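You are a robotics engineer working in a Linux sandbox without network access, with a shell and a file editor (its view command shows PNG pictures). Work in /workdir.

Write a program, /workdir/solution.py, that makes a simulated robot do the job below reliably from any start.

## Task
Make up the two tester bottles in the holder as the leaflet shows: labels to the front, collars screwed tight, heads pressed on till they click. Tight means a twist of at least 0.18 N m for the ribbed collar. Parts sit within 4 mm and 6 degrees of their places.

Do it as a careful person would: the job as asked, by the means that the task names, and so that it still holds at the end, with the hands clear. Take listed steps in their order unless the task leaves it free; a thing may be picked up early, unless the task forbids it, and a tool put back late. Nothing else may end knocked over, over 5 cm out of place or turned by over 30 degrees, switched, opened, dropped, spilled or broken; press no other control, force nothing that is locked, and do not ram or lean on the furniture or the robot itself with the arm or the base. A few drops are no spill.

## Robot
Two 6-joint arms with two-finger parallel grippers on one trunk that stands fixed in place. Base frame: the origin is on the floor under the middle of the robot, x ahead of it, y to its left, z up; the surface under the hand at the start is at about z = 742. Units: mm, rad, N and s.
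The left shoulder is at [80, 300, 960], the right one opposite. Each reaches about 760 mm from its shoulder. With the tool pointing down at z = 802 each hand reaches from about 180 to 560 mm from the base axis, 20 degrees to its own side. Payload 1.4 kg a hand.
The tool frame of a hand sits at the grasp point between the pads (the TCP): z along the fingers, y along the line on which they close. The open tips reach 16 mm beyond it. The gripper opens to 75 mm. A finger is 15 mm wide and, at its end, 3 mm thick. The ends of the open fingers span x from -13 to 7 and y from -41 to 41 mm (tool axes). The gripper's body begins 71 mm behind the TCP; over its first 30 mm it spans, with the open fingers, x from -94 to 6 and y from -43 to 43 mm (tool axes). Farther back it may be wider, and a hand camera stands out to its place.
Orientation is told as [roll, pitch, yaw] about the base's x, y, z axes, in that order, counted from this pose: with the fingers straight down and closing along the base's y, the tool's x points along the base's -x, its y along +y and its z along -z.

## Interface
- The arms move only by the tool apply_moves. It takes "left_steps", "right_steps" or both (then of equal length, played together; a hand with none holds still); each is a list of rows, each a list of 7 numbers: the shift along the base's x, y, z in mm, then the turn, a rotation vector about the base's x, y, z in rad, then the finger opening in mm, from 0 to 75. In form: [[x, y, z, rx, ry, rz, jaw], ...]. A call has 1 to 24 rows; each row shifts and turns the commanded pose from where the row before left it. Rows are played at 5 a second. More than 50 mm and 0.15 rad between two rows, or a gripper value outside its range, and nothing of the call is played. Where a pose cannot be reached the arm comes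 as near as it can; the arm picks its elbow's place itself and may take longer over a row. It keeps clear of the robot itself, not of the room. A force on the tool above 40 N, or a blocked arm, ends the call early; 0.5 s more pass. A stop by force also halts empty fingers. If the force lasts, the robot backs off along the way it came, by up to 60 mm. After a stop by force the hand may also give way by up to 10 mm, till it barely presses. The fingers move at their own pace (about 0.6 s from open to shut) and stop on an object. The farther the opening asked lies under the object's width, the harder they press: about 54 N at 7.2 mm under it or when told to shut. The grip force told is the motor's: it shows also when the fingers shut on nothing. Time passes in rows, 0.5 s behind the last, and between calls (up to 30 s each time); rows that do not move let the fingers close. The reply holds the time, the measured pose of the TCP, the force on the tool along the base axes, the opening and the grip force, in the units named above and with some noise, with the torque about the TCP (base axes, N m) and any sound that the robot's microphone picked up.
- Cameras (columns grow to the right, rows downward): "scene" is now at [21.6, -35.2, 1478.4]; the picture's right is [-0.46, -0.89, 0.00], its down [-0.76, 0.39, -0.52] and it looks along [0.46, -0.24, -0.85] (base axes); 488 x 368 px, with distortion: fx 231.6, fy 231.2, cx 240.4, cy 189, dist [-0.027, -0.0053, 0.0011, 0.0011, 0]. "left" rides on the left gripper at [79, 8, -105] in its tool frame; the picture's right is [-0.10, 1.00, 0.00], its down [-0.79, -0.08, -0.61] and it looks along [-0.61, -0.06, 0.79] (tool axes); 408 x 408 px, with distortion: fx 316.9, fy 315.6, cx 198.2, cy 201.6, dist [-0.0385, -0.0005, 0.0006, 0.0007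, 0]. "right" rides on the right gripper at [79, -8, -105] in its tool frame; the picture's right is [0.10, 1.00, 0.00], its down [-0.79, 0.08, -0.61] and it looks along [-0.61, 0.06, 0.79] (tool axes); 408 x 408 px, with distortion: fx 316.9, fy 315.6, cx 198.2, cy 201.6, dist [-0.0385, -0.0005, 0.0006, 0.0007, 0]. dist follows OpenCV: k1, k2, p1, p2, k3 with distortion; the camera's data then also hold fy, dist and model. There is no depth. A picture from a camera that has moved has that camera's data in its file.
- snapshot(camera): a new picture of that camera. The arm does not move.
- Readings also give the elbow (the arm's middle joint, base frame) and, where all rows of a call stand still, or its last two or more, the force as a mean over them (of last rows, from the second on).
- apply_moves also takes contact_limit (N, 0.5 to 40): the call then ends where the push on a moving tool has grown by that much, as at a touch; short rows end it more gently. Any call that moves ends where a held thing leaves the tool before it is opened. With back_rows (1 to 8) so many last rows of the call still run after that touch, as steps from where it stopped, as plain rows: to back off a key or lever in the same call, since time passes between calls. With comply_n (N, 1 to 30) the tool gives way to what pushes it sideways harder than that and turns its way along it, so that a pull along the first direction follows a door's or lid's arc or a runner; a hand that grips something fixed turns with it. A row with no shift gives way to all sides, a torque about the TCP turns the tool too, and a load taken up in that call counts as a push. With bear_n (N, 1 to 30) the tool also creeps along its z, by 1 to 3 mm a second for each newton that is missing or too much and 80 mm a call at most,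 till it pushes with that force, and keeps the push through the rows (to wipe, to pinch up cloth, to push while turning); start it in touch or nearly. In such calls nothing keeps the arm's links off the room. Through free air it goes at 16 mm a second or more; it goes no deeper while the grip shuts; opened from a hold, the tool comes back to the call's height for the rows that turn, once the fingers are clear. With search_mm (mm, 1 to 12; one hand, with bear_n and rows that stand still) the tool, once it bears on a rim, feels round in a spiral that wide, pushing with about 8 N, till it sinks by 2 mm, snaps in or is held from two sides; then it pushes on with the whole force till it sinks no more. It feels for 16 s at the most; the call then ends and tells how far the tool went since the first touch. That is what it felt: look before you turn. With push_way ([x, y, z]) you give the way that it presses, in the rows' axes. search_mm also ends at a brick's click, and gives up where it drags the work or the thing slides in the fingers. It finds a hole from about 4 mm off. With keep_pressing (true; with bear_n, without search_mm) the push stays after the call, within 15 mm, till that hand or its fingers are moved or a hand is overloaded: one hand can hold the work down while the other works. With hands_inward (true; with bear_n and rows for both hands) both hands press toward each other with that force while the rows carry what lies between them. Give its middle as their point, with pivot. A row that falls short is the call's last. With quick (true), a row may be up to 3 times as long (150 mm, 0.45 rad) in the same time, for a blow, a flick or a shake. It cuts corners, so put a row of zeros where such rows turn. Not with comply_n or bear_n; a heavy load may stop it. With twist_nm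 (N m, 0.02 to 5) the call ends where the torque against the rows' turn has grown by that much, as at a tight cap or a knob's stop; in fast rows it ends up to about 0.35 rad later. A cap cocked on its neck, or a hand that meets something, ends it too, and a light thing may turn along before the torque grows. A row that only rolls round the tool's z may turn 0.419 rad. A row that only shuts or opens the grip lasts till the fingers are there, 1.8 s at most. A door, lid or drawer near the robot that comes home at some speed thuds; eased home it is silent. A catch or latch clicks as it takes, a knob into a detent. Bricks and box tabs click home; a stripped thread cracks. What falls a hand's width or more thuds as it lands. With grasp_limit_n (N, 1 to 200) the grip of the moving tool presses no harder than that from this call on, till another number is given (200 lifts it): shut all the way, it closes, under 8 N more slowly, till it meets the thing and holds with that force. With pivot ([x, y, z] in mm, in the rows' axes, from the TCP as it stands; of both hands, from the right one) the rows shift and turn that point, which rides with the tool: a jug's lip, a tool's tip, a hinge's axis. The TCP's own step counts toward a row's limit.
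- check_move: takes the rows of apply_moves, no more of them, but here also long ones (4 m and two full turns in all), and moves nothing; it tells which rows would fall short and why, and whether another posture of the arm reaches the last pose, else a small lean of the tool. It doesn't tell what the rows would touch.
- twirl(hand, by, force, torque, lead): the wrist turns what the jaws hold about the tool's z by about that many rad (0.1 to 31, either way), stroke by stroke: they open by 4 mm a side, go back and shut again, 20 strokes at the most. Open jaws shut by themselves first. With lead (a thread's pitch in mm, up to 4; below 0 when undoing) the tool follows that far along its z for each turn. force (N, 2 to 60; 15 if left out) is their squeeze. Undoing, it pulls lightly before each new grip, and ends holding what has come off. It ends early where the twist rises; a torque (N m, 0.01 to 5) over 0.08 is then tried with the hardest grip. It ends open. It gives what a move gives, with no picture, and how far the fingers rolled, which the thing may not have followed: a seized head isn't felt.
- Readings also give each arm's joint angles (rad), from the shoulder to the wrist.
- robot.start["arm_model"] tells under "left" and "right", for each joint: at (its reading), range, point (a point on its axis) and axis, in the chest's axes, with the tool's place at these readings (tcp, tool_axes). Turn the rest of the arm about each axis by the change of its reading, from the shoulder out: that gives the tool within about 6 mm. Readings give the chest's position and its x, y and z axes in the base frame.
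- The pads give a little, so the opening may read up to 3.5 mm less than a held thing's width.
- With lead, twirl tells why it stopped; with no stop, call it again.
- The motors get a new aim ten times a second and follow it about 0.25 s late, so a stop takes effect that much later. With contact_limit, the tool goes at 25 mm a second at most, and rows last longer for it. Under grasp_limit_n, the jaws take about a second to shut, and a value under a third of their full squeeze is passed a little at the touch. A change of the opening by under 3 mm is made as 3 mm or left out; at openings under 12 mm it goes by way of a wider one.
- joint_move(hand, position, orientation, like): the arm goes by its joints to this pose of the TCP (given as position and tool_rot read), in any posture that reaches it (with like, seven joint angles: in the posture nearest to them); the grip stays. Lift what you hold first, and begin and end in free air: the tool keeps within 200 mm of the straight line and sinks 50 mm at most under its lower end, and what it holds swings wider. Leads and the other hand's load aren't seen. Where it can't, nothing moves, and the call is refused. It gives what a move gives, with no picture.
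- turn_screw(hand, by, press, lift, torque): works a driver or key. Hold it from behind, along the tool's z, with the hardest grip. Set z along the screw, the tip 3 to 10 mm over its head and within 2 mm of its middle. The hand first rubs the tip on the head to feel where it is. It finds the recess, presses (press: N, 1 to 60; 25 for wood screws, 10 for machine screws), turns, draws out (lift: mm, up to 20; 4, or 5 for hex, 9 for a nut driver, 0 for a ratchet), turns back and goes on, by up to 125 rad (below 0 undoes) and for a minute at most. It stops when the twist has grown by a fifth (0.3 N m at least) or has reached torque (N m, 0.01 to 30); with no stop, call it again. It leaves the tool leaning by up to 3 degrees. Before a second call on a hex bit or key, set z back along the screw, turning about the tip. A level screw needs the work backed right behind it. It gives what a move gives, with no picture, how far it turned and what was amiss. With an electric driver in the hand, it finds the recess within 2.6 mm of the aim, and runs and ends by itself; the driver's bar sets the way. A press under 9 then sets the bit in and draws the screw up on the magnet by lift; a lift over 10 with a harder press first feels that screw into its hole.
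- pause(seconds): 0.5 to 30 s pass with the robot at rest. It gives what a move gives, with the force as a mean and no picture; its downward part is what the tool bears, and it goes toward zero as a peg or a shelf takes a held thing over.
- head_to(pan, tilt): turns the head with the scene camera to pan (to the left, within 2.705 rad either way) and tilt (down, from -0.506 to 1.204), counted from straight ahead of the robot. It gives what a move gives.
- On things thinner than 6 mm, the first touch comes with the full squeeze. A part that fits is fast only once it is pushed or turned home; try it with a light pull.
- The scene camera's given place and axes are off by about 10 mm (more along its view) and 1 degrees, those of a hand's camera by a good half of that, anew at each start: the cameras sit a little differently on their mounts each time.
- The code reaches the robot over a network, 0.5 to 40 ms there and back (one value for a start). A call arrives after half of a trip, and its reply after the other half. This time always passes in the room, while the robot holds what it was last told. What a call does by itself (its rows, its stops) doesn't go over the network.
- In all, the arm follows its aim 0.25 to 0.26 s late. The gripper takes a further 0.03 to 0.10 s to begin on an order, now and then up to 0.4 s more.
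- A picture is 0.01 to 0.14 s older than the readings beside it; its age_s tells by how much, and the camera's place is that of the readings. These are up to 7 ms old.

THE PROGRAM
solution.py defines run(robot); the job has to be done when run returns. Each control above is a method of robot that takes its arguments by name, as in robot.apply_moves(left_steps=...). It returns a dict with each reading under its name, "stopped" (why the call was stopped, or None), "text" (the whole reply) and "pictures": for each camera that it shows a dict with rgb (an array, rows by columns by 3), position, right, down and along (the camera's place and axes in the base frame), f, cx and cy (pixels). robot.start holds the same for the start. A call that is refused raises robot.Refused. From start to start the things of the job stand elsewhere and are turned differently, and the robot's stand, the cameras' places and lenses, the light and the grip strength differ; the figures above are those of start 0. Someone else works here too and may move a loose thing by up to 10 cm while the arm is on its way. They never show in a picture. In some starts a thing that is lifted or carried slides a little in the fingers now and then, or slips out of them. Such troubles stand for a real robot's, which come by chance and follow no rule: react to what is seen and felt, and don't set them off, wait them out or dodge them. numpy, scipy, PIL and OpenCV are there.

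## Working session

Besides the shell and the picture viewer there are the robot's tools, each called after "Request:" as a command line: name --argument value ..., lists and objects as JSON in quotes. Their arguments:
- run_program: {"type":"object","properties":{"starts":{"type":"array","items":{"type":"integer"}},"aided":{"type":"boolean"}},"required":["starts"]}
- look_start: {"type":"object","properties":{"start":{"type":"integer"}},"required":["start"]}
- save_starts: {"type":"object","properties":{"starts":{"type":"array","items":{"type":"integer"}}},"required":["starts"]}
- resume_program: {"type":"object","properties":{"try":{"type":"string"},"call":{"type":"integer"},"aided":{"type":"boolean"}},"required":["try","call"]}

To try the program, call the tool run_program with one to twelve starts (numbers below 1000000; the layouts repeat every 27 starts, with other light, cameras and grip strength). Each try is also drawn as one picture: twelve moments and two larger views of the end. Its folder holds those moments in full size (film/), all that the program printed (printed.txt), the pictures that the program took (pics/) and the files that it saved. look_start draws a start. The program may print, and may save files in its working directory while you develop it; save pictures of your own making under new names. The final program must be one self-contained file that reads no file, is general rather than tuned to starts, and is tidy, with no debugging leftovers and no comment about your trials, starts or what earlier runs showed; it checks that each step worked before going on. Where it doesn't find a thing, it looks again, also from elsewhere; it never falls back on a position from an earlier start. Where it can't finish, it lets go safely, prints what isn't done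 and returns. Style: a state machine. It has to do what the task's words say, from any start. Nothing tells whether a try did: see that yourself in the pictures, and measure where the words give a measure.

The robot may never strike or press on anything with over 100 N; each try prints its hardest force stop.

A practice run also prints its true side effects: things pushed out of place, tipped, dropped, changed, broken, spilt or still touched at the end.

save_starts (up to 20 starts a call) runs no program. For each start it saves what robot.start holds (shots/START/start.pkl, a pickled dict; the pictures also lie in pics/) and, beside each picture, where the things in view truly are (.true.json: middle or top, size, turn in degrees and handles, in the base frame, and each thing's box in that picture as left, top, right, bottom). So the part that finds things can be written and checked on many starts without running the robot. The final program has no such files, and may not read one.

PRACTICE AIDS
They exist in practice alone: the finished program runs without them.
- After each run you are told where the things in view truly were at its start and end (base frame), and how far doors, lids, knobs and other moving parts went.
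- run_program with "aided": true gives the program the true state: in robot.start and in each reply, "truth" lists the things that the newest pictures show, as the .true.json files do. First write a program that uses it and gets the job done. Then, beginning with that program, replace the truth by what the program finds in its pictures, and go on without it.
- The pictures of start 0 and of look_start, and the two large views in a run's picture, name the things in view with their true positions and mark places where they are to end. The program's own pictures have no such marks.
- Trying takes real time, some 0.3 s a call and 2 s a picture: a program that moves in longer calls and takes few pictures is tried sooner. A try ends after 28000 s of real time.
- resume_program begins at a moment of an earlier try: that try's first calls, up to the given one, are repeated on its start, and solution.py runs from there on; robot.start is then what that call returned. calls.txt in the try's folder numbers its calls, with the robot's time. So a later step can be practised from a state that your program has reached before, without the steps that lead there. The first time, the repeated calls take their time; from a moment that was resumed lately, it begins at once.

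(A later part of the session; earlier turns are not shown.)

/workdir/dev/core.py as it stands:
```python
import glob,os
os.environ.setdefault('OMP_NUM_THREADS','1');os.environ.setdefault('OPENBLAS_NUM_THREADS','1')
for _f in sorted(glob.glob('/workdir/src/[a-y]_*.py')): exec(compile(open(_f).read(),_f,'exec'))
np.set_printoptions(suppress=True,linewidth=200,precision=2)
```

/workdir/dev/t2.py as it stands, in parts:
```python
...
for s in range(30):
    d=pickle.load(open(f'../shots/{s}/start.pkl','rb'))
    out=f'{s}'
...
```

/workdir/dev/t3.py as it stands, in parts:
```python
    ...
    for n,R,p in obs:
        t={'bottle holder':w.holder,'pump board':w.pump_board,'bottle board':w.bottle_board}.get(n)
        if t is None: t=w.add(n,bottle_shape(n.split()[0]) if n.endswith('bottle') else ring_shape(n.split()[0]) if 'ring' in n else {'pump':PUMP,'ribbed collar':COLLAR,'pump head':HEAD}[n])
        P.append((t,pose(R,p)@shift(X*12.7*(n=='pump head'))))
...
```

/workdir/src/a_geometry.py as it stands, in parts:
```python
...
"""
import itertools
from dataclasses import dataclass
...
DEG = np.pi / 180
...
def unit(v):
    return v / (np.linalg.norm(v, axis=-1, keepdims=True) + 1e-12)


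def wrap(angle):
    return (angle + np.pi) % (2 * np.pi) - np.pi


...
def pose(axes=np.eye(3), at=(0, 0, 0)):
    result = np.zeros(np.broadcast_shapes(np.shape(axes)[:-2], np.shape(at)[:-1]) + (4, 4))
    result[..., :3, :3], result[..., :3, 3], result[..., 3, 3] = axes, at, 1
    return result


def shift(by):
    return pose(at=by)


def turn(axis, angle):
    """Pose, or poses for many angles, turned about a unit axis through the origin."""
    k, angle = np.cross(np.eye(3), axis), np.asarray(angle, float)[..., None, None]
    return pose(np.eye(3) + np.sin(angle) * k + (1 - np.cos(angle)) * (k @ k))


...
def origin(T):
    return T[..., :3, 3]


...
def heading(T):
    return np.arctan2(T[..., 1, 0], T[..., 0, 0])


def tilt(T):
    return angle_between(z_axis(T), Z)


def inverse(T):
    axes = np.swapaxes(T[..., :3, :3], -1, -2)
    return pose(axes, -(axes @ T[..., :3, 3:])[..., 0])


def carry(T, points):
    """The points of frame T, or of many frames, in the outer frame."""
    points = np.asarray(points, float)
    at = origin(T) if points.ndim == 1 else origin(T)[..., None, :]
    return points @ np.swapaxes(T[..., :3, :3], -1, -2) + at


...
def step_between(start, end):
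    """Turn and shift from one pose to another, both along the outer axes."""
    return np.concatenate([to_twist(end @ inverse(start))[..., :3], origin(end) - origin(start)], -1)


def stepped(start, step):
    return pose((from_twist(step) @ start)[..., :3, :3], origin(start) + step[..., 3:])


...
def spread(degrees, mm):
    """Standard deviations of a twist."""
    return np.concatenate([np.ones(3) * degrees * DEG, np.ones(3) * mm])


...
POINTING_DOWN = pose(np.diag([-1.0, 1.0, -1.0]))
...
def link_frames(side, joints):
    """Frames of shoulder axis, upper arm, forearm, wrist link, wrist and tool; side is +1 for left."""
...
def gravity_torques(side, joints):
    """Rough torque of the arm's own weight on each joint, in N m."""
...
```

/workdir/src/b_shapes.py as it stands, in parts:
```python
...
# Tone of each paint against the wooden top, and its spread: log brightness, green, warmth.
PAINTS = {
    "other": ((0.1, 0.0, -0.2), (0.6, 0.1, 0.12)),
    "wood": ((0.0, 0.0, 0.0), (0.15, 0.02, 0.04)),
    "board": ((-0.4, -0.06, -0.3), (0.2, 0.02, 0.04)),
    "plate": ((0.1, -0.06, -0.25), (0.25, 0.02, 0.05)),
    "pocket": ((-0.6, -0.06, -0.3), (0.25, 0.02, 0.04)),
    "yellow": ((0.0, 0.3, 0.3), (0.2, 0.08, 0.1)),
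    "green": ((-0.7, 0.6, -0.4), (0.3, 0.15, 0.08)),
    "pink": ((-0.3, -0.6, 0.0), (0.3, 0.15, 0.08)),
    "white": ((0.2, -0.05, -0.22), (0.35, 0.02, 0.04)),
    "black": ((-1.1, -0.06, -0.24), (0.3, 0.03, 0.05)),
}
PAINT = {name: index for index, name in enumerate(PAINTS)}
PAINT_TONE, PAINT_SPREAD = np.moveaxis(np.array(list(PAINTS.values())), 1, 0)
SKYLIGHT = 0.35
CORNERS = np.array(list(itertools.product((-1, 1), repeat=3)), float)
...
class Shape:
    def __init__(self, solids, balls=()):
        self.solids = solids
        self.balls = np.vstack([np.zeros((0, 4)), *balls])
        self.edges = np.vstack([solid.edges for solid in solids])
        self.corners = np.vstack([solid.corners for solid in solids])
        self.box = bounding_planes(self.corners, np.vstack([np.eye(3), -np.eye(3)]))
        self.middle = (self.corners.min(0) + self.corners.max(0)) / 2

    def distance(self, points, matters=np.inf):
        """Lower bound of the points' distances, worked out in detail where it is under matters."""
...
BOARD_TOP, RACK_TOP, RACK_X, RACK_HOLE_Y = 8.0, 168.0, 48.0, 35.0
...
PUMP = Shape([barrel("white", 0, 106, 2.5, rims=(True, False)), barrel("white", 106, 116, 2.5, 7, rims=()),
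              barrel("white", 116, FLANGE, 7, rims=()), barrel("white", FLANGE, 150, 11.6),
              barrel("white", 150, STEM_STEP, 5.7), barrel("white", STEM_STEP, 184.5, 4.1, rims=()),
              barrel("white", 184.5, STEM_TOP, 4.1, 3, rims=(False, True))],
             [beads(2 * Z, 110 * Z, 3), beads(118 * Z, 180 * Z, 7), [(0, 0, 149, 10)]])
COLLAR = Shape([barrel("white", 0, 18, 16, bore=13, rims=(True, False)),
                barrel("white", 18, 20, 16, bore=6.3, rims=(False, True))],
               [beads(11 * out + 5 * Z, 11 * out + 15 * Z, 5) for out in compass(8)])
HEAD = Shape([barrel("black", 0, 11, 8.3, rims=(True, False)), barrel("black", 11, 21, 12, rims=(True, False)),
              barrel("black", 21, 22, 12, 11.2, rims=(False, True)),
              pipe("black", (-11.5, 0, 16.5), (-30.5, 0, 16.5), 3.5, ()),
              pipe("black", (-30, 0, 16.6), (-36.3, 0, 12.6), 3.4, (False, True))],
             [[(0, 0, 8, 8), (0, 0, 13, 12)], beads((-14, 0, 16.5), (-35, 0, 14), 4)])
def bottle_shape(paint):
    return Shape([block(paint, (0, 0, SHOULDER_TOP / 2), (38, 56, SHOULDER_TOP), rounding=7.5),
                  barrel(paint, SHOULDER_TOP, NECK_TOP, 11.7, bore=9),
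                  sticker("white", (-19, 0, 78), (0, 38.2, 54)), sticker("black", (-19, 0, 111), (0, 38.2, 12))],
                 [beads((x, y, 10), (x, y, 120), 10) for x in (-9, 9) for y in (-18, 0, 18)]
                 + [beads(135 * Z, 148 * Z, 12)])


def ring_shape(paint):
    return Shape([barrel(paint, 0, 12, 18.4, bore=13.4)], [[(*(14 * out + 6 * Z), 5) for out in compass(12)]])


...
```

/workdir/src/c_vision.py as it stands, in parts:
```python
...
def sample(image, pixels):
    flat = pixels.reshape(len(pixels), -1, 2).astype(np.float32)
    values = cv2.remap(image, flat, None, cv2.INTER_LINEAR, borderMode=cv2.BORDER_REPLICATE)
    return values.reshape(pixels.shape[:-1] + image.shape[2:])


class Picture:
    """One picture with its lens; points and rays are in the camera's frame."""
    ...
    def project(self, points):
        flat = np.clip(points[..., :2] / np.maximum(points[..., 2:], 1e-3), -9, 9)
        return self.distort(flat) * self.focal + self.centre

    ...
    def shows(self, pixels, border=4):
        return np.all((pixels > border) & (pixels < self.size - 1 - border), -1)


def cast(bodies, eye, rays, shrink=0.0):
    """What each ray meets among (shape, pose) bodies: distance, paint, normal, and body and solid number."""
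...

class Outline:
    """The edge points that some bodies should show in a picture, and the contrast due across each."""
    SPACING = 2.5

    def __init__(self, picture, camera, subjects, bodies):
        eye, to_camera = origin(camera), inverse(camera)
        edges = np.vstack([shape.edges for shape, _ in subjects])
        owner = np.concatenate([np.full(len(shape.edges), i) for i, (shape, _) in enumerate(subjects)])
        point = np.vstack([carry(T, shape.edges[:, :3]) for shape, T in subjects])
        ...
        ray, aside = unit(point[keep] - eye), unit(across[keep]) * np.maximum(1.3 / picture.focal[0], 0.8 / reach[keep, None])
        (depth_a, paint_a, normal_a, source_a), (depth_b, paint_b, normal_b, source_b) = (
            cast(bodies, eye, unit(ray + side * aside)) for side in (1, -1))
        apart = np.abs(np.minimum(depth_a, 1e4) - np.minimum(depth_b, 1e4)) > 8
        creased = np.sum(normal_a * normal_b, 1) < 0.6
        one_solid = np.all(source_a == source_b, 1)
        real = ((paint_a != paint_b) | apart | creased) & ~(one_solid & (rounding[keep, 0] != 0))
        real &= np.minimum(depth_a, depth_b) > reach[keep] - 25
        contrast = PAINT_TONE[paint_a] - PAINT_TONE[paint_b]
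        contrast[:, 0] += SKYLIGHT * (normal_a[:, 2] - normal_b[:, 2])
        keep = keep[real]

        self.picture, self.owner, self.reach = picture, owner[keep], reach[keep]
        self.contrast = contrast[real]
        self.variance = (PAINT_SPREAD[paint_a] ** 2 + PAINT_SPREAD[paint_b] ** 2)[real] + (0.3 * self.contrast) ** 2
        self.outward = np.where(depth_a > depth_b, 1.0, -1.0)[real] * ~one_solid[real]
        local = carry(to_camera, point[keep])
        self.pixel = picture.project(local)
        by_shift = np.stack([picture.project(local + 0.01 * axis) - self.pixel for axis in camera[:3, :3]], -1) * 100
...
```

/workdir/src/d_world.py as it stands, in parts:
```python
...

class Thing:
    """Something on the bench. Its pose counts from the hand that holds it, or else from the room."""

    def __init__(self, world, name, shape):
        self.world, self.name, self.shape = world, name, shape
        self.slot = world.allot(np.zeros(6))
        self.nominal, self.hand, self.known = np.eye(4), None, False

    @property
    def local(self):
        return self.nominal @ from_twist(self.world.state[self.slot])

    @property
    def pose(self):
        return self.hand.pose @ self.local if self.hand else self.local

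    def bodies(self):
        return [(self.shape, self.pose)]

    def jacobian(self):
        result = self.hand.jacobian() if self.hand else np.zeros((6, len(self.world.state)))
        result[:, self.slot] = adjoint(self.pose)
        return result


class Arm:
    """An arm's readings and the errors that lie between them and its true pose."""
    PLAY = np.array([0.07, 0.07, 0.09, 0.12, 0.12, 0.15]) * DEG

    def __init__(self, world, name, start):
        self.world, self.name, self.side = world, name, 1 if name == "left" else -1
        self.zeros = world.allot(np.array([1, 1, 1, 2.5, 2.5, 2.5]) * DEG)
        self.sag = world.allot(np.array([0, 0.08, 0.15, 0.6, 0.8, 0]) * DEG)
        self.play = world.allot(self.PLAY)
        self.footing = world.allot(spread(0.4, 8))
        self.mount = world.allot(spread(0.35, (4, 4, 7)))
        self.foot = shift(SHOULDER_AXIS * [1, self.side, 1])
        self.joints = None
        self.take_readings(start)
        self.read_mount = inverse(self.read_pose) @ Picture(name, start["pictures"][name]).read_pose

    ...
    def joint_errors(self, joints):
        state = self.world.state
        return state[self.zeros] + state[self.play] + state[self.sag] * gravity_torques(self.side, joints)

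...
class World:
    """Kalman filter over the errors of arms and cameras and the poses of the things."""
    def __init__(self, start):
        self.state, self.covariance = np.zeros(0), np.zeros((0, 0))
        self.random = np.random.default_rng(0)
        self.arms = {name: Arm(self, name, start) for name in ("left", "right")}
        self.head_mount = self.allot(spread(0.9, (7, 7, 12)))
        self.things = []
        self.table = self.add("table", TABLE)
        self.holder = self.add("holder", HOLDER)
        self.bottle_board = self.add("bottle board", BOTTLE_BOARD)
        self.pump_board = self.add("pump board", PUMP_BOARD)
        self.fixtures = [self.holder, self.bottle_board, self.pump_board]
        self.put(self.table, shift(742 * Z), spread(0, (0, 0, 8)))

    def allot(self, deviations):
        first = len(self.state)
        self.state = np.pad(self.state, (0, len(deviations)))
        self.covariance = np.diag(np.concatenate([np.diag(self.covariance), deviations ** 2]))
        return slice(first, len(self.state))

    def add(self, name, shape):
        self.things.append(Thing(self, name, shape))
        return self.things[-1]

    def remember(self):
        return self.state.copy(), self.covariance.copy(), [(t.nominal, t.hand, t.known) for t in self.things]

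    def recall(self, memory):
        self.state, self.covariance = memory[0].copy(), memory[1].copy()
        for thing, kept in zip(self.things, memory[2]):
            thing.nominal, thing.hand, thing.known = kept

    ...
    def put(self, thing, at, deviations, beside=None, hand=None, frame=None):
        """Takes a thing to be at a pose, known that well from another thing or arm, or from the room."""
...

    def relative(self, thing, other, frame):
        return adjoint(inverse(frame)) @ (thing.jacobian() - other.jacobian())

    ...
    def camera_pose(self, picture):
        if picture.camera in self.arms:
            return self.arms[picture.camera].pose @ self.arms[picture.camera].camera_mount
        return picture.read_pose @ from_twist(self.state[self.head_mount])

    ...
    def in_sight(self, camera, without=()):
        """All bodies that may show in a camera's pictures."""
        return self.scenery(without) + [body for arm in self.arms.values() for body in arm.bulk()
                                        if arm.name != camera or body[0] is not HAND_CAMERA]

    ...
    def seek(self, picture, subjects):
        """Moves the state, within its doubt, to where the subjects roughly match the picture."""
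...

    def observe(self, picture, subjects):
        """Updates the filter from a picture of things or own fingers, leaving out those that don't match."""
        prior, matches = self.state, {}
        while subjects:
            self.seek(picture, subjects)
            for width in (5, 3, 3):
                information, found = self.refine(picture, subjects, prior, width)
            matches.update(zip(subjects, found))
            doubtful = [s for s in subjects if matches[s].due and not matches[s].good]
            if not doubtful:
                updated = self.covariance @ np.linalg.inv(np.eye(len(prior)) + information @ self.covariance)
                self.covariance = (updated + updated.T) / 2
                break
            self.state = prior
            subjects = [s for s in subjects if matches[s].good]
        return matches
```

```bash
cd /workdir/dev; cat > fr.py <<'EOF'
from core import *
import pickle
for run in ('007_start9','007_start6','007_start14'):
  st,log=pickle.load(open(f'../runs/{run}/log.pkl','rb'))
  for h,s in (('left',1),('right',-1)):
    C=link_frames(s,np.array([l[1][h] for l in log]))[-1];tag=np.array([l[0] for l in log])
    R=np.array([pose(Rotation.from_euler("xyz", l[2][h + "_tool_rot"]).as_matrix(), l[2][h + "_position"]) @ POINTING_DOWN for l in log])
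    k=np.array([1000]*3+[1]*3)
    E=step_between(R,C)*k;dR=step_between(R[:-1],R[1:])*k;dC=step_between(C[:-1],C[1:])*k
    J=np.array([np.delete(l[2][h+'_joint angles'],2) for l in log])*1000
    if run=='007_start6' and s==-1:
        for i in range(1,44): print(tag[i][0],round(log[i][2]['clock']-log[i-1][2]['clock'],1),dC[i-1].round(1) if tag[i]=='small' else '',dR[i-1].round(1) if tag[i]!='big' else '','E',E[i].round(1))
    print(run,h,E.mean(0),E.std(0))
EOF
python3 fr.py
```

```text
007_start9 left [ 1.    0.03  0.22 -0.22 -0.81  0.95] [2.61 2.67 3.09 0.93 0.77 0.94]
007_start9 right [ 1.42  0.6  -2.36 -0.16 -0.79  0.88] [2.99 3.11 3.45 0.79 0.82 0.82]
007_start6 left [ 0.12  0.22 -0.25  0.35 -0.5   0.79] [2.68 3.1  3.53 0.81 0.94 1.01]
u 4.8  [   7.1 -297.    10.   102.1  163.3  -21. ] E [ 1.9 -5.  -4.4  1.4 -2.4 -0.4]
b 7.1   E [-2.  -4.6 -4.2  1.  -0.2  0. ]
w 1.3  [0.  0.  0.  0.  0.1 0.1] E [-2.  -4.6 -4.2  1.  -0.3 -0.1]
s 1.0 [ 2.3 -5.9  4.  -1.  -0.3  3.1] [-0.1 -7.6  0.8 -0.5  0.   2.3] E [ 0.5 -2.9 -1.   0.4 -0.6  0.8]
s 0.9 [-4.3  2.7  2.3  1.   0.7 -2. ] [ 0.8  1.8 -0.   1.  -0.2 -1.2] E [-4.6 -2.1  1.2  0.4  0.2 -0. ]
s 0.9 [ 2.5 -9.8  2.1  0.3  1.1  4.1] [-1.6 -9.1  3.1  1.3  1.2  4. ] E [-0.6 -2.8  0.2 -0.6  0.1  0.1]
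s 0.9 [ 2.   1.7  3.7  0.   1.2 -0.9] [-0.  -0.   4.  -0.3  1.3 -0.4] E [ 1.5 -1.1 -0.1 -0.2 -0.  -0.4]
s 1.0 [-0.9  1.7 -2.8 -0.4 -0.9 -0.4] [-0.5  2.4 -3.4  0.1 -1.2 -0.5] E [ 1.  -1.8  0.5 -0.7  0.3 -0.3]
s 0.9 [ 2.7  1.8 -9.1 -0.4 -3.1 -0.1] [-0.  -0.  -5.  -0.4 -1.6 -0.1] E [ 3.7 -0.  -3.6 -0.7 -1.2 -0.3]
s 0.9 [-0.9  1.8  1.3 -0.3  0.1 -0.5] [-0.5  2.4 -2.4 -0.4 -0.9 -1.6] E [ 3.2 -0.6  0.1 -0.6 -0.2  0.8]
s 0.9 [-4.9  2.7  4.1  3.3  0.8 -2.9] [ 0.5  3.   4.3  1.   1.2 -2. ] E [-2.2 -1.  -0.1  1.6 -0.6 -0.1]
b 5.2   E [ 1.1  2.9 -4.6 -0.1 -0.7  0.2]
w 1.3  [ 0. -0. -2.  0.  0.  0.] E [ 1.1  2.9 -2.6 -0.1 -0.7  0.2]
s 0.9 [  7.6 -19.6 -45.3   6.5  -9.    1.5] [  6.4 -17.7 -39.    5.4  -7.6   1.4] E [ 2.5  0.9 -8.7  1.  -2.1  0.3]
s 0.9 [ 19.  -24.  -19.6   2.4  -2.2   7.6] [ 13.8 -23.9 -19.9   2.7  -4.4   7.8] E [ 7.9  0.8 -8.3  0.8  0.1  0.1]
s 0.9 [-4.7 14.7 -4.3  1.3 -2.3 -6.1] [-0.3 13.5 -8.6  1.3 -2.4 -5.8] E [ 3.4  2.  -4.1  0.8  0.3 -0.2]
s 1.0 [ 3.1 -3.7  2.3  0.2 -0.3  1.4] [ 0.8 -1.5  1.5  0.2  0.3  1. ] E [ 5.8 -0.2 -3.2  0.8 -0.3  0.2]
s 0.9 [ 0.8 -2.   1.3 -0.1 -0.2  1.1] [ 4.9 -2.4  0.8  0.5 -0.2  2.3] E [ 1.7  0.2 -2.8  0.2 -0.3 -1.1]
s 0.9 [ -1.9 -15.1 -20.4   5.9  -7.7   2.2] [ -1.3 -11.7 -19.6   4.8  -7.1   0.4] E [ 1.1 -3.3 -3.5  1.3 -1.   0.7]
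s 0.9 [15.  -4.8  5.9 -1.   4.   1.3] [12.7 -7.9  0.2 -0.8  2.8  1.8] E [ 3.5 -0.2  2.2  1.1  0.2  0.3]
s 1.0 [ 2.3 -5.4  3.1 -0.3  0.9  1.9] [ 2.4 -1.3  9.9  0.1  1.5  1.7] E [ 3.4 -4.3 -4.6  0.7 -0.4  0.5]
b 7.6   E [ 2.6  6.2  0.4 -0.5 -1.1 -1.8]
w 1.3  [0. 0. 0. 0. 0. 0.] E [ 2.6  6.2  0.4 -0.5 -1.1 -1.8]
s 1.0 [ 2.   6.  -5.  -1.7 -0.9 -0.1] [ 1.   7.2 -2.7 -1.9 -0.7 -1.4] E [ 3.6  5.  -1.9 -0.2 -1.3 -0.6]
s 0.9 [-10.1 -13.5  -2.7   1.1  -1.7   2.9] [-7.  -4.6 -0.8  0.9 -1.9  2.7] E [ 0.6 -3.9 -3.7 -0.  -1.1 -0.3]
s 0.9 [-0.8  4.7  1.1 -0.4 -0.6 -1.3] [ 0.4  0.9 -1.  -0.6 -0.7 -0.9] E [-0.6 -0.1 -1.6  0.1 -1.  -0.7]
s 0.9 [-0.5 -2.5 -3.5  0.6 -1.   0.4] [0. 0. 0. 0. 0. 0.] E [-1.1 -2.6 -5.1  0.7 -2.  -0.4]
s 0.9 [ 2.9  2.   0.5  0.   0.7 -0.5] [0. 0. 0. 0. 0. 0.] E [ 1.9 -0.6 -4.6  0.8 -1.2 -0.9]
s 1.0 [ 0.1 -1.  -5.3  1.4  1.8  0.4] [ 1.7 -0.7 -6.3  0.9  1.2  0.2] E [ 0.2 -0.9 -3.6  1.2 -0.6 -0.7]
s 0.9 [ 1.7  3.9 -3.2 -0.8 -0.2 -0.6] [ 0.   0.   2.  -0.1  0.4 -0.5] E [ 1.9  3.1 -8.8  0.6 -1.3 -0.7]
s 1.1 [-4.3  9.  35.   2.6  2.7 -3.5] [-0.9 10.1 27.2  2.7  2.1 -3.4] E [-1.7  1.9 -1.   0.5 -0.7 -0.8]
b 7.7   E [ 0.9 -3.6 -0.7 -0.1 -0.9  1.9]
w 1.3  [0. 0. 0. 0. 0. 0.] E [ 0.9 -3.6 -0.7 -0.1 -0.9  1.9]
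s 0.9 [-1.1 -0.3  2.3 -0.1  0.   0.5] [-0.1 -7.2  0.9 -0.8 -0.2  1.5] E [-0.1  3.3  0.7  0.6 -0.7  0.9]
s 0.9 [-7.5  2.7 -6.9 -1.3 -0.8  0.5] [-5.   5.5 -0.1 -1.4  0.1  0.3] E [-2.6  0.5 -6.1  0.7 -1.6  1.1]
s 1.0 [-4.7 16.  -6.4 -1.2 -1.  -5.1] [-5.8 13.  -7.3 -2.1 -0.6 -4. ] E [-1.5  3.5 -5.1  1.6 -2.  -0. ]
s 0.9 [ -2.  -37.2  -3.6   4.6   1.9   6.3] [ -2.  -27.5  -6.4   4.9   0.7   4.8] E [-1.3 -6.2 -2.4  1.3 -0.8  1.4]
s 0.9 [-2.   7.1 -0.1 -0.  -0.1 -1.9] [-0.3 -1.   0.   0.4 -0.6 -1.4] E [-3.   1.8 -2.5  0.9 -0.3  1. ]
s 0.9 [-1.4 -2.3  1.7  0.7 -0.5  0.9] [-0.  -0.  -1.   1.3 -0.9  0.7] E [-4.4 -0.5  0.2  0.2  0.1  1.2]
s 0.9 [-10.8  -6.9   4.9   1.9  -0.7   1.9] [-15.8  -7.    6.1   2.1   0.1   2.2] E [ 0.6 -0.4 -1.  -0.  -0.7  0.8]
s 1.0 [-11.8   3.7   3.   -0.2  -0.3   1.1] [-6.5 -0.3 -1.2 -0.7 -0.7  0.8] E [-4.6  3.7  3.2  0.5 -0.2  1.1]
b 4.3   E [-2.  -0.1  1.2  0.3 -0.   0.3]
w 1.3  [ 0.   0.   0.  -0.2 -0.1  0.1] E [-2.  -0.1  1.2  0.5  0.1  0.2]
007_start6 right [ 0.31  1.06 -3.07  0.32 -0.87  0.82] [2.64 3.37 2.81 0.7  0.76 0.97]
007_start14 left [-0.75 -1.63 -0.97 -0.02 -0.25  0.73] [2.81 2.6  3.04 0.68 0.68 0.83]
007_start14 right [ 1.18  0.39 -2.21  0.05 -0.76  0.87] [2.72 2.84 3.46 0.64 0.71 0.78]
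```

```bash
cd /workdir; python3 - <<'EOF'
import re
p='src/b_shapes.py';s=open(p).read()
a=s.index('PAINTS = {');b=s.index('PAINT = {')
s=s[:a]+'''PAINTS = {
    "other": ((0.4, -0.04, -0.17), (0.55, 0.08, 0.12)),
    "wood": ((0.0, 0.0, 0.0), (0.13, 0.02, 0.03)),
    "board": ((-0.25, -0.06, -0.25), (0.18, 0.02, 0.04)),
    "plate": ((0.15, -0.05, -0.22), (0.2, 0.02, 0.05)),
    "pocket": ((-0.35, -0.05, -0.23), (0.25, 0.02, 0.05)),
    "yellow": ((-0.03, 0.25, 0.22), (0.2, 0.09, 0.11)),
    "green": ((-0.25, 0.47, -0.32), (0.27, 0.13, 0.08)),
    "pink": ((0.03, -0.46, 0.01), (0.27, 0.12, 0.06)),
    "white": ((0.5, -0.05, -0.18), (0.28, 0.025, 0.04)),
    "black": ((-0.7, -0.05, -0.18), (0.3, 0.025, 0.05)),
}
'''+s[b:]
s=s.replace('SKYLIGHT = 0.35','SKYLIGHT = 0.55')
open(p,'w').write(s)

p='src/c_vision.py';s=open(p).read()
s=s.replace('''        contrast = PAINT_TONE[paint_a] - PAINT_TONE[paint_b]
        contrast[:, 0] += SKYLIGHT * (normal_a[:, 2] - normal_b[:, 2])
''','''        contrast = lit(paint_a, normal_a) - lit(paint_b, normal_b)
''')
s=s.replace('''class Outline:''','''def lit(paint, normal):
    """The tone of painted faces under the light from above."""
    return PAINT_TONE[paint] + SKYLIGHT * (normal[..., 2:] - 1) * X


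class Outline:''')
open(p,'w').write(s)

p='src/d_world.py';s=open(p).read()
s=s.replace('''    def observe(self, picture, subjects):''','''    def observe(self, picture, subjects, seek=True):''')
s=s.replace('''            self.seek(picture, subjects)
            for width in (5, 3, 3):''','''            if seek:
                self.seek(picture, subjects)
            for width in (5, 3, 3) if seek else (7, 5, 3, 3):''')
s=s.replace('''        self.sag = world.allot(np.array([0, 0.08, 0.15, 0.6, 0.8, 0]) * DEG)''','''        self.sag = world.allot(np.array([0, 0.05, 0.08, 0.3, 0.5, 0]) * DEG)''')
s=s.replace('''    PLAY = np.array([0.07, 0.07, 0.09, 0.12, 0.12, 0.15]) * DEG
''','''    PLAY = np.array([0.08, 0.08, 0.1, 0.14, 0.14, 0.2]) * DEG
    SAG_PER_NM = np.array([0, 0.02, 0.02, 0.33, 0.8, 0]) * DEG
''')
s=s.replace('''state[self.sag] * gravity_torques(self.side, joints)''','''(self.SAG_PER_NM + state[self.sag]) * gravity_torques(self.side, joints)''')
s=s.replace('self.footing = world.allot(spread(0.4, 8))','self.footing = world.allot(spread((0.4, 0.8, 0.4), 8))')
open(p,'w').write(s)
EOF
cat > src/e_finder.py <<'EOF'
# -------------------------------------------------------------------------------------- finding

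@functools.cache
def surface(shape):
    """Points on the outside of a shape, with their normals and paints."""
    random, found = np.random.default_rng(0), []
    for way in unit(random.normal(size=(24, 3))):
        eye = shape.middle + 1000 * way
        rays = unit(random.uniform(shape.corners.min(0), shape.corners.max(0), (120, 3)) - eye)
        depth, paint, normal, _ = cast([(shape, np.eye(4))], eye, rays)
        met = np.isfinite(depth)
        found.append(np.column_stack([eye + rays[met] * depth[met, None], normal[met], paint[met]]))
    rows = random.permutation(np.vstack(found))[:300]
    return rows[:, :3], rows[:, 3:6], rows[:, 6].astype(int)


class Finder:
    """Finds things where a picture's colours are not explained by what is known so far."""
    STRIDE = 3

    def __init__(self, world, picture):
        self.world, self.picture = world, picture

    def evidence(self):
        """For each pixel, the depth of what is known, and from -1 to 1 how each paint fits better than that."""
        picture, camera = self.picture, self.world.camera_pose(self.picture)
        grid = np.stack(np.meshgrid(*(np.arange(1.0, size, self.STRIDE) for size in picture.size)), -1)
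        rays = picture.rays(grid.reshape(-1, 2)) @ camera[:3, :3].T
        depth, paint, normal, _ = cast(self.world.in_sight(picture.camera), origin(camera), rays)
        depth = np.minimum(depth, 1e4)
        ahead = np.all(np.abs((origin(camera) + rays * depth[:, None])[:, :2] - (430, 0)) < (230, 450), 1)
        known = (paint != PAINT["other"]) & (ahead | (picture.camera in self.world.arms))
        cast_off = np.median((sample(picture.tone, grid).reshape(-1, 3) - lit(paint, normal))[known], 0) if known.any() else 0

        def full(values):
            return cv2.resize(values.reshape(*grid.shape[:2], -1).astype(np.float32), tuple(picture.size),
                              interpolation=cv2.INTER_NEAREST)

        def misfit(tone, deviation):
            return np.sum(((picture.tone - cast_off - tone) / deviation) ** 2, -1)

        unexplained = np.minimum(misfit(full(lit(paint, normal)), full(PAINT_SPREAD[paint])) + 2, 12)
        fits = [unexplained - misfit(lit(each, 0.7 * Z), PAINT_SPREAD[each]) for each in PAINT.values()]
        return full(depth), np.tanh(np.array(fits) / 6)

    def scores(self, shape, poses, depth, evidence):
        points, normals, paints = surface(shape)
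        in_camera = inverse(self.world.camera_pose(self.picture)) @ poses
        local = carry(in_camera, points)
        facing = np.maximum(-np.sum(unit(local) * (normals @ np.swapaxes(in_camera[:, :3, :3], 1, 2)), -1), 0)
        facing /= np.sqrt(np.bincount(paints))[paints]
        pixels = self.picture.project(local)
        column, row = np.moveaxis(np.clip(pixels.round(), 0, self.picture.size - 1).astype(int), -1, 0)
        shown = self.picture.shows(pixels, 0) & (np.linalg.norm(local, axis=-1) < depth[row, column] + 15)
        return np.sum(facing * shown * evidence[paints, row, column], 1) / facing.sum(1)

    def guesses(self, thing, attitudes, near, radius):
        """The likeliest resting poses of a thing, by a particle search over place and heading."""
        random, camera = self.world.random, self.world.camera_pose(self.picture)
        depth, evidence = self.evidence()
        row, column = np.nonzero(evidence[PAINT[thing.shape.solids[0].paint]] > 0.3)
        rays = self.picture.rays(np.column_stack([column, row]).astype(float)) @ camera[:3, :3].T
        attitude = attitudes[random.integers(len(attitudes), size=len(rays))]
        height = origin(self.world.table.pose)[2] + BOARD_TOP / 2 + carry(attitude, thing.shape.middle)[:, 2]
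        spots = (origin(camera) + rays * ((height - origin(camera)[2]) / np.minimum(rays[:, 2], -0.01))[:, None])[:, :2]
        inside = np.flatnonzero((np.linalg.norm(spots - near[:2], axis=1) < radius) & (spots[:, 0] > BENCH_FRONT))
        if not len(inside):
            return []
        size = np.ptp(thing.shape.corners, axis=0)[:2].mean()
        _, cell, crowd = np.unique((spots[inside] / size).round(), axis=0, return_inverse=True, return_counts=True)
        chance = 1 / np.sqrt(crowd[cell.ravel()])
        drawn = random.choice(inside, 1500, p=chance / chance.sum())
        trials, attitude = np.column_stack([spots[drawn], random.uniform(-np.pi, np.pi, len(drawn))]), attitude[drawn]
        for scatter in (0.2, 0.12, 0.06, 0.03):
            trials = trials + random.normal(size=trials.shape) * scatter * (size, size, 2.5)
            poses = self.world.resting(thing.shape, attitude, trials[:, :2], trials[:, 2])
            scores, best = self.scores(thing.shape, poses, depth, evidence), []
            floor = max(0.15, 0.5 * scores.max())
            while len(best) < 6 and scores.max() > floor:
                best.append(scores.argmax())
                alike = (np.abs(wrap(trials[:, 2] - trials[best[-1], 2])) < 0.7) | thing.shape.round
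                scores[alike & (np.linalg.norm(trials[:, :2] - trials[best[-1], :2], axis=1) < 0.6 * size)] = -1
            if not best:
                return []
            trials, attitude = np.repeat(trials[best], 60, 0), np.repeat(attitude[best], 60, 0)
        return list(zip(poses[best], self.scores(thing.shape, poses[best], depth, evidence)))

    def find(self, thing, near, radius):
        """Looks for a thing within a radius of a point, and enters it in the world if its edges match."""
        world = self.world
        before, thing.known = world.remember(), False
        results = []
        for guess, score in self.guesses(thing, np.eye(4)[None], near, radius):
            world.set_down(thing, guess, 30)
            match = world.observe(self.picture, [thing], seek=False)[thing]
            DEBUG and print('   ', thing.name, origin(guess), origin(thing.pose), round(heading(thing.pose) / DEG), round(score, 2), match)
            if match.good:
                results.append((match.share + score, world.remember()))
            world.recall(before)
        world.recall(max(results, key=lambda result: result[0])[1] if results else before)
        return bool(results)

DEBUG = False
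EOF
python3 - <<'EOF'
p='/workdir/src/a_geometry.py';s=open(p).read()
s=s.replace('import itertools','import functools\nimport itertools');open(p,'w').write(s)
p='/workdir/src/b_shapes.py';s=open(p).read()
s=s.replace('''        self.middle = (self.corners.min(0) + self.corners.max(0)) / 2
''','''        self.middle = (self.corners.min(0) + self.corners.max(0)) / 2
        self.round = np.isclose(*np.ptp(self.corners, axis=0)[:2])
''');open(p,'w').write(s)
p='/workdir/src/d_world.py';s=open(p).read()
s=s.replace('''class Thing:''','''BENCH_FRONT = 170.0
COLOURS = ("green", "pink")


class Thing:''',1)
s=s.replace('''        self.put(self.table, shift(742 * Z), spread(0, (0, 0, 8)))
''','''        self.bottles = [self.add(colour + " bottle", bottle_shape(colour)) for colour in COLOURS]
        self.rings = [self.add(colour + " ring", ring_shape(colour)) for colour in COLOURS]
        self.pumps, self.collars, self.heads = ([self.add(name, shape) for _ in COLOURS] for name, shape in
                                                (("pump", PUMP), ("collar", COLLAR), ("head", HEAD)))
        self.put(self.table, shift(742 * Z), spread(0, (0, 0, 8)))
''')
s=s.replace('''    def relative(self, thing''','''    def resting(self, shape, attitudes, spots, headings):
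        """Poses of a shape that lies in these attitudes with its middle over these spots: on the table,
        on a board, or propped on a board's edge."""
        poses = turn(Z, headings) @ attitudes
        ground = np.column_stack([spots, np.full(len(spots), origin(self.table.pose)[2])])
        poses = shift(ground - carry(poses, shape.middle) * [1, 1, 0]) @ poses
        radius = shape.corners[:, 1].max()
        for board in (self.bottle_board, self.pump_board):
            if not board.known or len(shape.balls) == 0:
                continue
            sides = board.shape.box[[0, 1, 3, 4]] @ inverse(board.pose)
            beyond = ground @ sides[:, :3].T + sides[:, 3]
            outward, beyond = sides[beyond.argmax(1), :3], beyond.max(1)
            propped = (0 < beyond) & (beyond < radius) & (tilt(poses) < 0.1) & shape.round
            slope = propped * np.arctan(BOARD_TOP / (0.9 * radius + np.abs(beyond)))
            rise = np.where(beyond <= 0, BOARD_TOP, radius * np.sin(slope))
            poses = stepped(poses, np.hstack([np.cross(Z, outward) * slope[:, None], np.outer(rise, Z)]))
        return poses

    def set_down(self, thing, at, mm):
        """Takes a thing to rest about there; only away from the boards' edges it surely lies level."""
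        level = tilt(at) < 0.02 and not any(
            board.known and abs(np.max(board.shape.box[[0, 1, 3, 4]] @ inverse(board.pose) @ at[:, 3]) - 9) < 16
            for board in (self.bottle_board, self.pump_board) if thing.shape.round)
        sway, rise = (0.1, 0.15) if level else (10, 3)
        self.put(thing, at, spread((sway, sway, 20), (mm, mm, rise)), beside=self.table, frame=shift(origin(at)))

    def relative(self, thing''')
open(p,'w').write(s)
EOF
cat > dev/t4.py <<'EOF'
import core
from core import *
import pickle,sys,time,json
core.DEBUG=len(sys.argv)==2
def truth(s):
    return json.load(open(f'../shots/{s}/pics/000_scene.true.json'))['things']
NM={'holder':'bottle holder','green ring':'green neck ring','pink ring':'pink neck ring','collar':'ribbed collar','head':'pump head'}
for s in sys.argv[1:]:
    st=pickle.load(open(f'../shots/{s}/start.pkl','rb'));w=World(st);pic=Picture('scene',st['pictures']['scene']);F=Finder(w,pic);t0=time.time();o=''
    for t in [w.holder,w.pump_board,w.bottle_board,*w.bottles,*w.rings,*w.collars,*w.heads]:
        ok=F.find(t,origin(w.holder.pose) if w.holder.known else np.array([450,0,0]),450)
        T=[x for x in truth(s) if x['name']==NM.get(t.name,t.name)]
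        n=''.join(x[:2] for x in t.name.split())
        if not ok: o+=f' {n}:--'+'!'*bool(T);continue
        if not T: o+=f' {n}:?';continue
        c=carry(t.pose,t.shape.middle);x=min(T,key=lambda x:np.linalg.norm(c-x['centre']))
        o+=f" {n}:{np.linalg.norm(c-x['centre']):.0f}"+('' if t.shape.round else f"/{wrap(heading(t.pose)-(x['yaw']+90)*DEG)/DEG:.0f}")
    print(s,'%.0fs'%(time.time()-t0),o)
EOF
cd dev; python3 t4.py 1
```

```text
    holder [ 453.03 -267.9   742.  ] [ 453.03 -267.9   742.  ] -6 0.44 Match(due=267, share=0.3502434537939993)
    holder [ 465.85 -272.29  742.  ] [ 465.85 -272.29  742.  ] 170 0.4 Match(due=0, share=0.0)
    holder [ 434.3 -270.8  742. ] [ 434.3 -270.8  742. ] -47 0.38 Match(due=273, share=0.2546444745282803)
    holder [ 430.74 -260.71  742.  ] [ 430.74 -260.71  742.  ] 130 0.27 Match(due=0, share=0.0)
    holder [903.17  27.17 742.  ] [903.17  27.17 742.  ] -1 0.26 Match(due=183, share=0.3586708051803059)
    pump board [ 435.11 -268.06  742.  ] [ 411.45 -291.26  742.68] 169 0.77 Match(due=242, share=0.6066823005697529)
    pump board [ 438.07 -261.93  742.  ] [ 426.72 -256.33  745.3 ] -13 0.7 Match(due=252, share=0.8267519654042635)
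    pump board [ 428.02 -261.96  742.  ] [ 428.02 -261.96  742.  ] -151 0.55 Match(due=243, share=0.27052704000030453)
    pump board [ 421.78 -251.37  742.  ] [ 421.78 -251.37  742.  ] 124 0.51 Match(due=231, share=0.25726971256863806)
    pump board [ 431.44 -267.57  742.  ] [ 431.44 -267.57  742.  ] 31 0.5 Match(due=241, share=0.28027018975118984)
    pump board [ 419.59 -241.04  742.  ] [ 419.59 -241.04  742.  ] -110 0.47 Match(due=240, share=0.4071637589969153)
    bottle board [ 95.2  176.72 745.3 ] [ 95.2  176.72 745.3 ] -177 0.78 Match(due=71, share=0.3484628924927516)
    bottle board [103.05 179.3  745.3 ] [103.05 179.3  745.3 ] -7 0.78 Match(due=71, share=0.35768902296501887)
    bottle board [ 99.92  62.93 745.3 ] [ 99.92  62.93 745.3 ] -155 0.75 Match(due=79, share=0.14382580293344394)
    bottle board [103.9   49.65 745.3 ] [103.9   49.65 745.3 ] 28 0.71 Match(due=62, share=0.11222176036431532)
    bottle board [ 92.52  72.78 745.3 ] [ 92.52  72.78 745.3 ] -26 0.65 Match(due=70, share=0.09357158187693848)
    bottle board [ 78.37  69.41 745.3 ] [ 78.37  69.41 745.3 ] 164 0.65 Match(due=69, share=0.358718374667928)
    green bottle [572.26 156.64 745.3 ] [572.26 156.64 745.3 ] -76 0.53 Match(due=65, share=0.5299508597703919)
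    green bottle [598.97 167.13 745.3 ] [582.29 164.46 745.16] -140 0.41 Match(due=52, share=0.7194157905389348)
    green bottle [ 524.58 -464.08  745.3 ] [ 524.58 -464.08  745.3 ] 154 0.4 Match(due=45, share=0.3489972750461536)
    green bottle [ 514.77 -458.63  745.3 ] [ 514.77 -458.63  745.3 ] -158 0.39 Match(due=61, share=0.3023589977388609)
    green bottle [573.61 156.72 745.3 ] [579.25 162.67 745.85] 153 0.39 Match(due=48, share=0.8373797330571975)
    green bottle [579.27 170.27 745.3 ] [578.19 167.72 745.27] -158 0.36 Match(due=53, share=0.7199377910856852)
    pink bottle [616.58 254.93 745.84] [612.62 258.   745.72] -104 0.81 Match(due=49, share=0.6383548170543378)
    pink bottle [644.12 263.74 745.84] [644.12 263.74 745.84] -76 0.71 Match(due=61, share=0.478201389441354)
    pink bottle [637.66 264.63 745.84] [637.66 264.63 745.84] -171 0.71 Match(due=46, share=0.42181536099702227)
    pink bottle [620.68 256.2  745.84] [614.7  258.62 745.87] 155 0.71 Match(due=48, share=0.7400437671820702)
    pink bottle [638.36 272.91 745.84] [638.36 272.91 745.84] -123 0.69 Match(due=47, share=0.5121094151969154)
    pink bottle [607.57 259.89 745.84] [610.28 258.47 745.9 ] -152 0.64 Match(due=48, share=0.7039233665565043)
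    green ring [476.84 255.26 745.87] [476.84 255.26 745.87] 24 0.74 Match(due=33, share=0.5236498758602607)
    pink ring [529.4  217.07 745.87] [531.66 215.57 745.88] -135 0.85 Match(due=35, share=0.6265499417323634)
    collar [821.84 -19.87 745.88] [821.84 -19.87 745.88] 158 0.96 Match(due=19, share=0.47598085410259117)
    collar [874.11  22.02 745.88] [874.11  22.02 745.88] 57 0.96 Match(due=18, share=0.3519882888346965)
    collar [897.49  16.41 745.88] [897.49  16.41 745.88] -81 0.96 Match(due=21, share=0.5229341453161451)
    collar [899.62 -56.15 745.88] [899.62 -56.15 745.88] -172 0.96 Match(due=17, share=0.5343721607376463)
    collar [ 853.33 -141.99  745.88] [ 863.61 -143.06  746.02] 37 0.96 Match(due=19, share=0.6118809679086915)
    collar [782.28 -31.87 745.88] [782.28 -31.87 745.88] -112 0.96 Match(due=23, share=0.2568537612197953)
    collar [819.76 -19.83 746.02] [819.76 -19.83 746.02] 126 0.96 Match(due=18, share=0.5406697845259776)
    collar [875.17  20.16 746.02] [875.17  20.16 746.02] -26 0.96 Match(due=18, share=0.5104078964715612)
    collar [886.29  37.91 746.02] [886.29  37.91 746.02] 123 0.96 Match(due=18, share=0.517930386221853)
    collar [894.24 -58.27 746.02] [896.05 -63.93 746.02] -65 0.96 Match(due=19, share=0.6323498355602685)
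    collar [823.7  -38.71 746.02] [823.7  -38.71 746.02] 0 0.96 Match(due=20, share=0.41797819021252414)
    collar [ 806.95 -138.37  746.02] [ 806.95 -138.37  746.02] 34 0.96 Match(due=19, share=0.38785241077692784)
    head [164.64 275.67 746.02] [164.64 275.67 746.02] 61 0.95 Match(due=23, share=0.2020688469139057)
    head [143.61 298.16 746.02] [143.61 298.16 746.02] 141 0.95 Match(due=24, share=0.09559180235593352)
    head [168.33 278.63 746.02] [168.33 278.63 746.02] -105 0.95 Match(due=24, share=0.34891387933315493)
    head [131.86 285.5  746.02] [131.86 285.5  746.02] -151 0.95 Match(due=25, share=0.12061056130120167)
    head [147.6  310.63 746.02] [147.6  310.63 746.02] 79 0.95 Match(due=23, share=0.028879360858411054)
    head [166.06 335.44 746.02] [166.06 335.44 746.02] -86 0.95 Match(due=25, share=0.41065889770011454)
    head [165.82 260.81 746.02] [165.82 260.81 746.02] -63 0.95 Match(due=25, share=0.20645001237148106)
    head [162.75 244.95 746.02] [162.75 244.95 746.02] -111 0.95 Match(due=26, share=0.3462034571339206)
    head [152.94 224.77 746.02] [152.94 224.77 746.02] -126 0.95 Match(due=26, share=0.3456197581782327)
    head [158.95 351.43 746.02] [158.95 351.43 746.02] -106 0.95 Match(due=25, share=0.3969359730560384)
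    head [152.28 301.91 746.02] [152.28 301.91 746.02] -131 0.95 Match(due=24, share=0.37925624088529014)
    head [166.17 314.41 746.02] [166.17 314.41 746.02] 105 0.95 Match(due=25, share=0.35260298705776066)
1 4s  ho:--! pubo:17/-1 bobo:--! grbo:10/170 pibo:12/172 grri:--! piri:12 co:438 co:477 he:--! he:--!
```

```bash
cd /workdir/dev; cat > t5.py <<'EOF'
from core import *
import pickle,sys
rows=[]
for s in sys.argv[1:]:
    st=pickle.load(open(f'../shots/{s}/start.pkl','rb'));w=World(st);pic=Picture('scene',st['pictures']['scene']);F=Finder(w,pic)
    d,e=F.evidence()
    ims=[st['pictures']['scene']['rgb']]+[((np.stack([e[PAINT[n]] for n in g],-1)+1)*127).astype(np.uint8) for g in(('board','plate','pocket'),('pink','green','yellow'),('white','black','wood'))]
    rows.append(np.hstack([i[130:280,100:400] for i in ims]))
cv2.imwrite('/tmp/m.png',cv2.resize(np.vstack(rows)[...,::-1],None,fx=1.4,fy=1.4))
EOF
python3 t5.py 1 2 11 10
```

```text
(no output)
```

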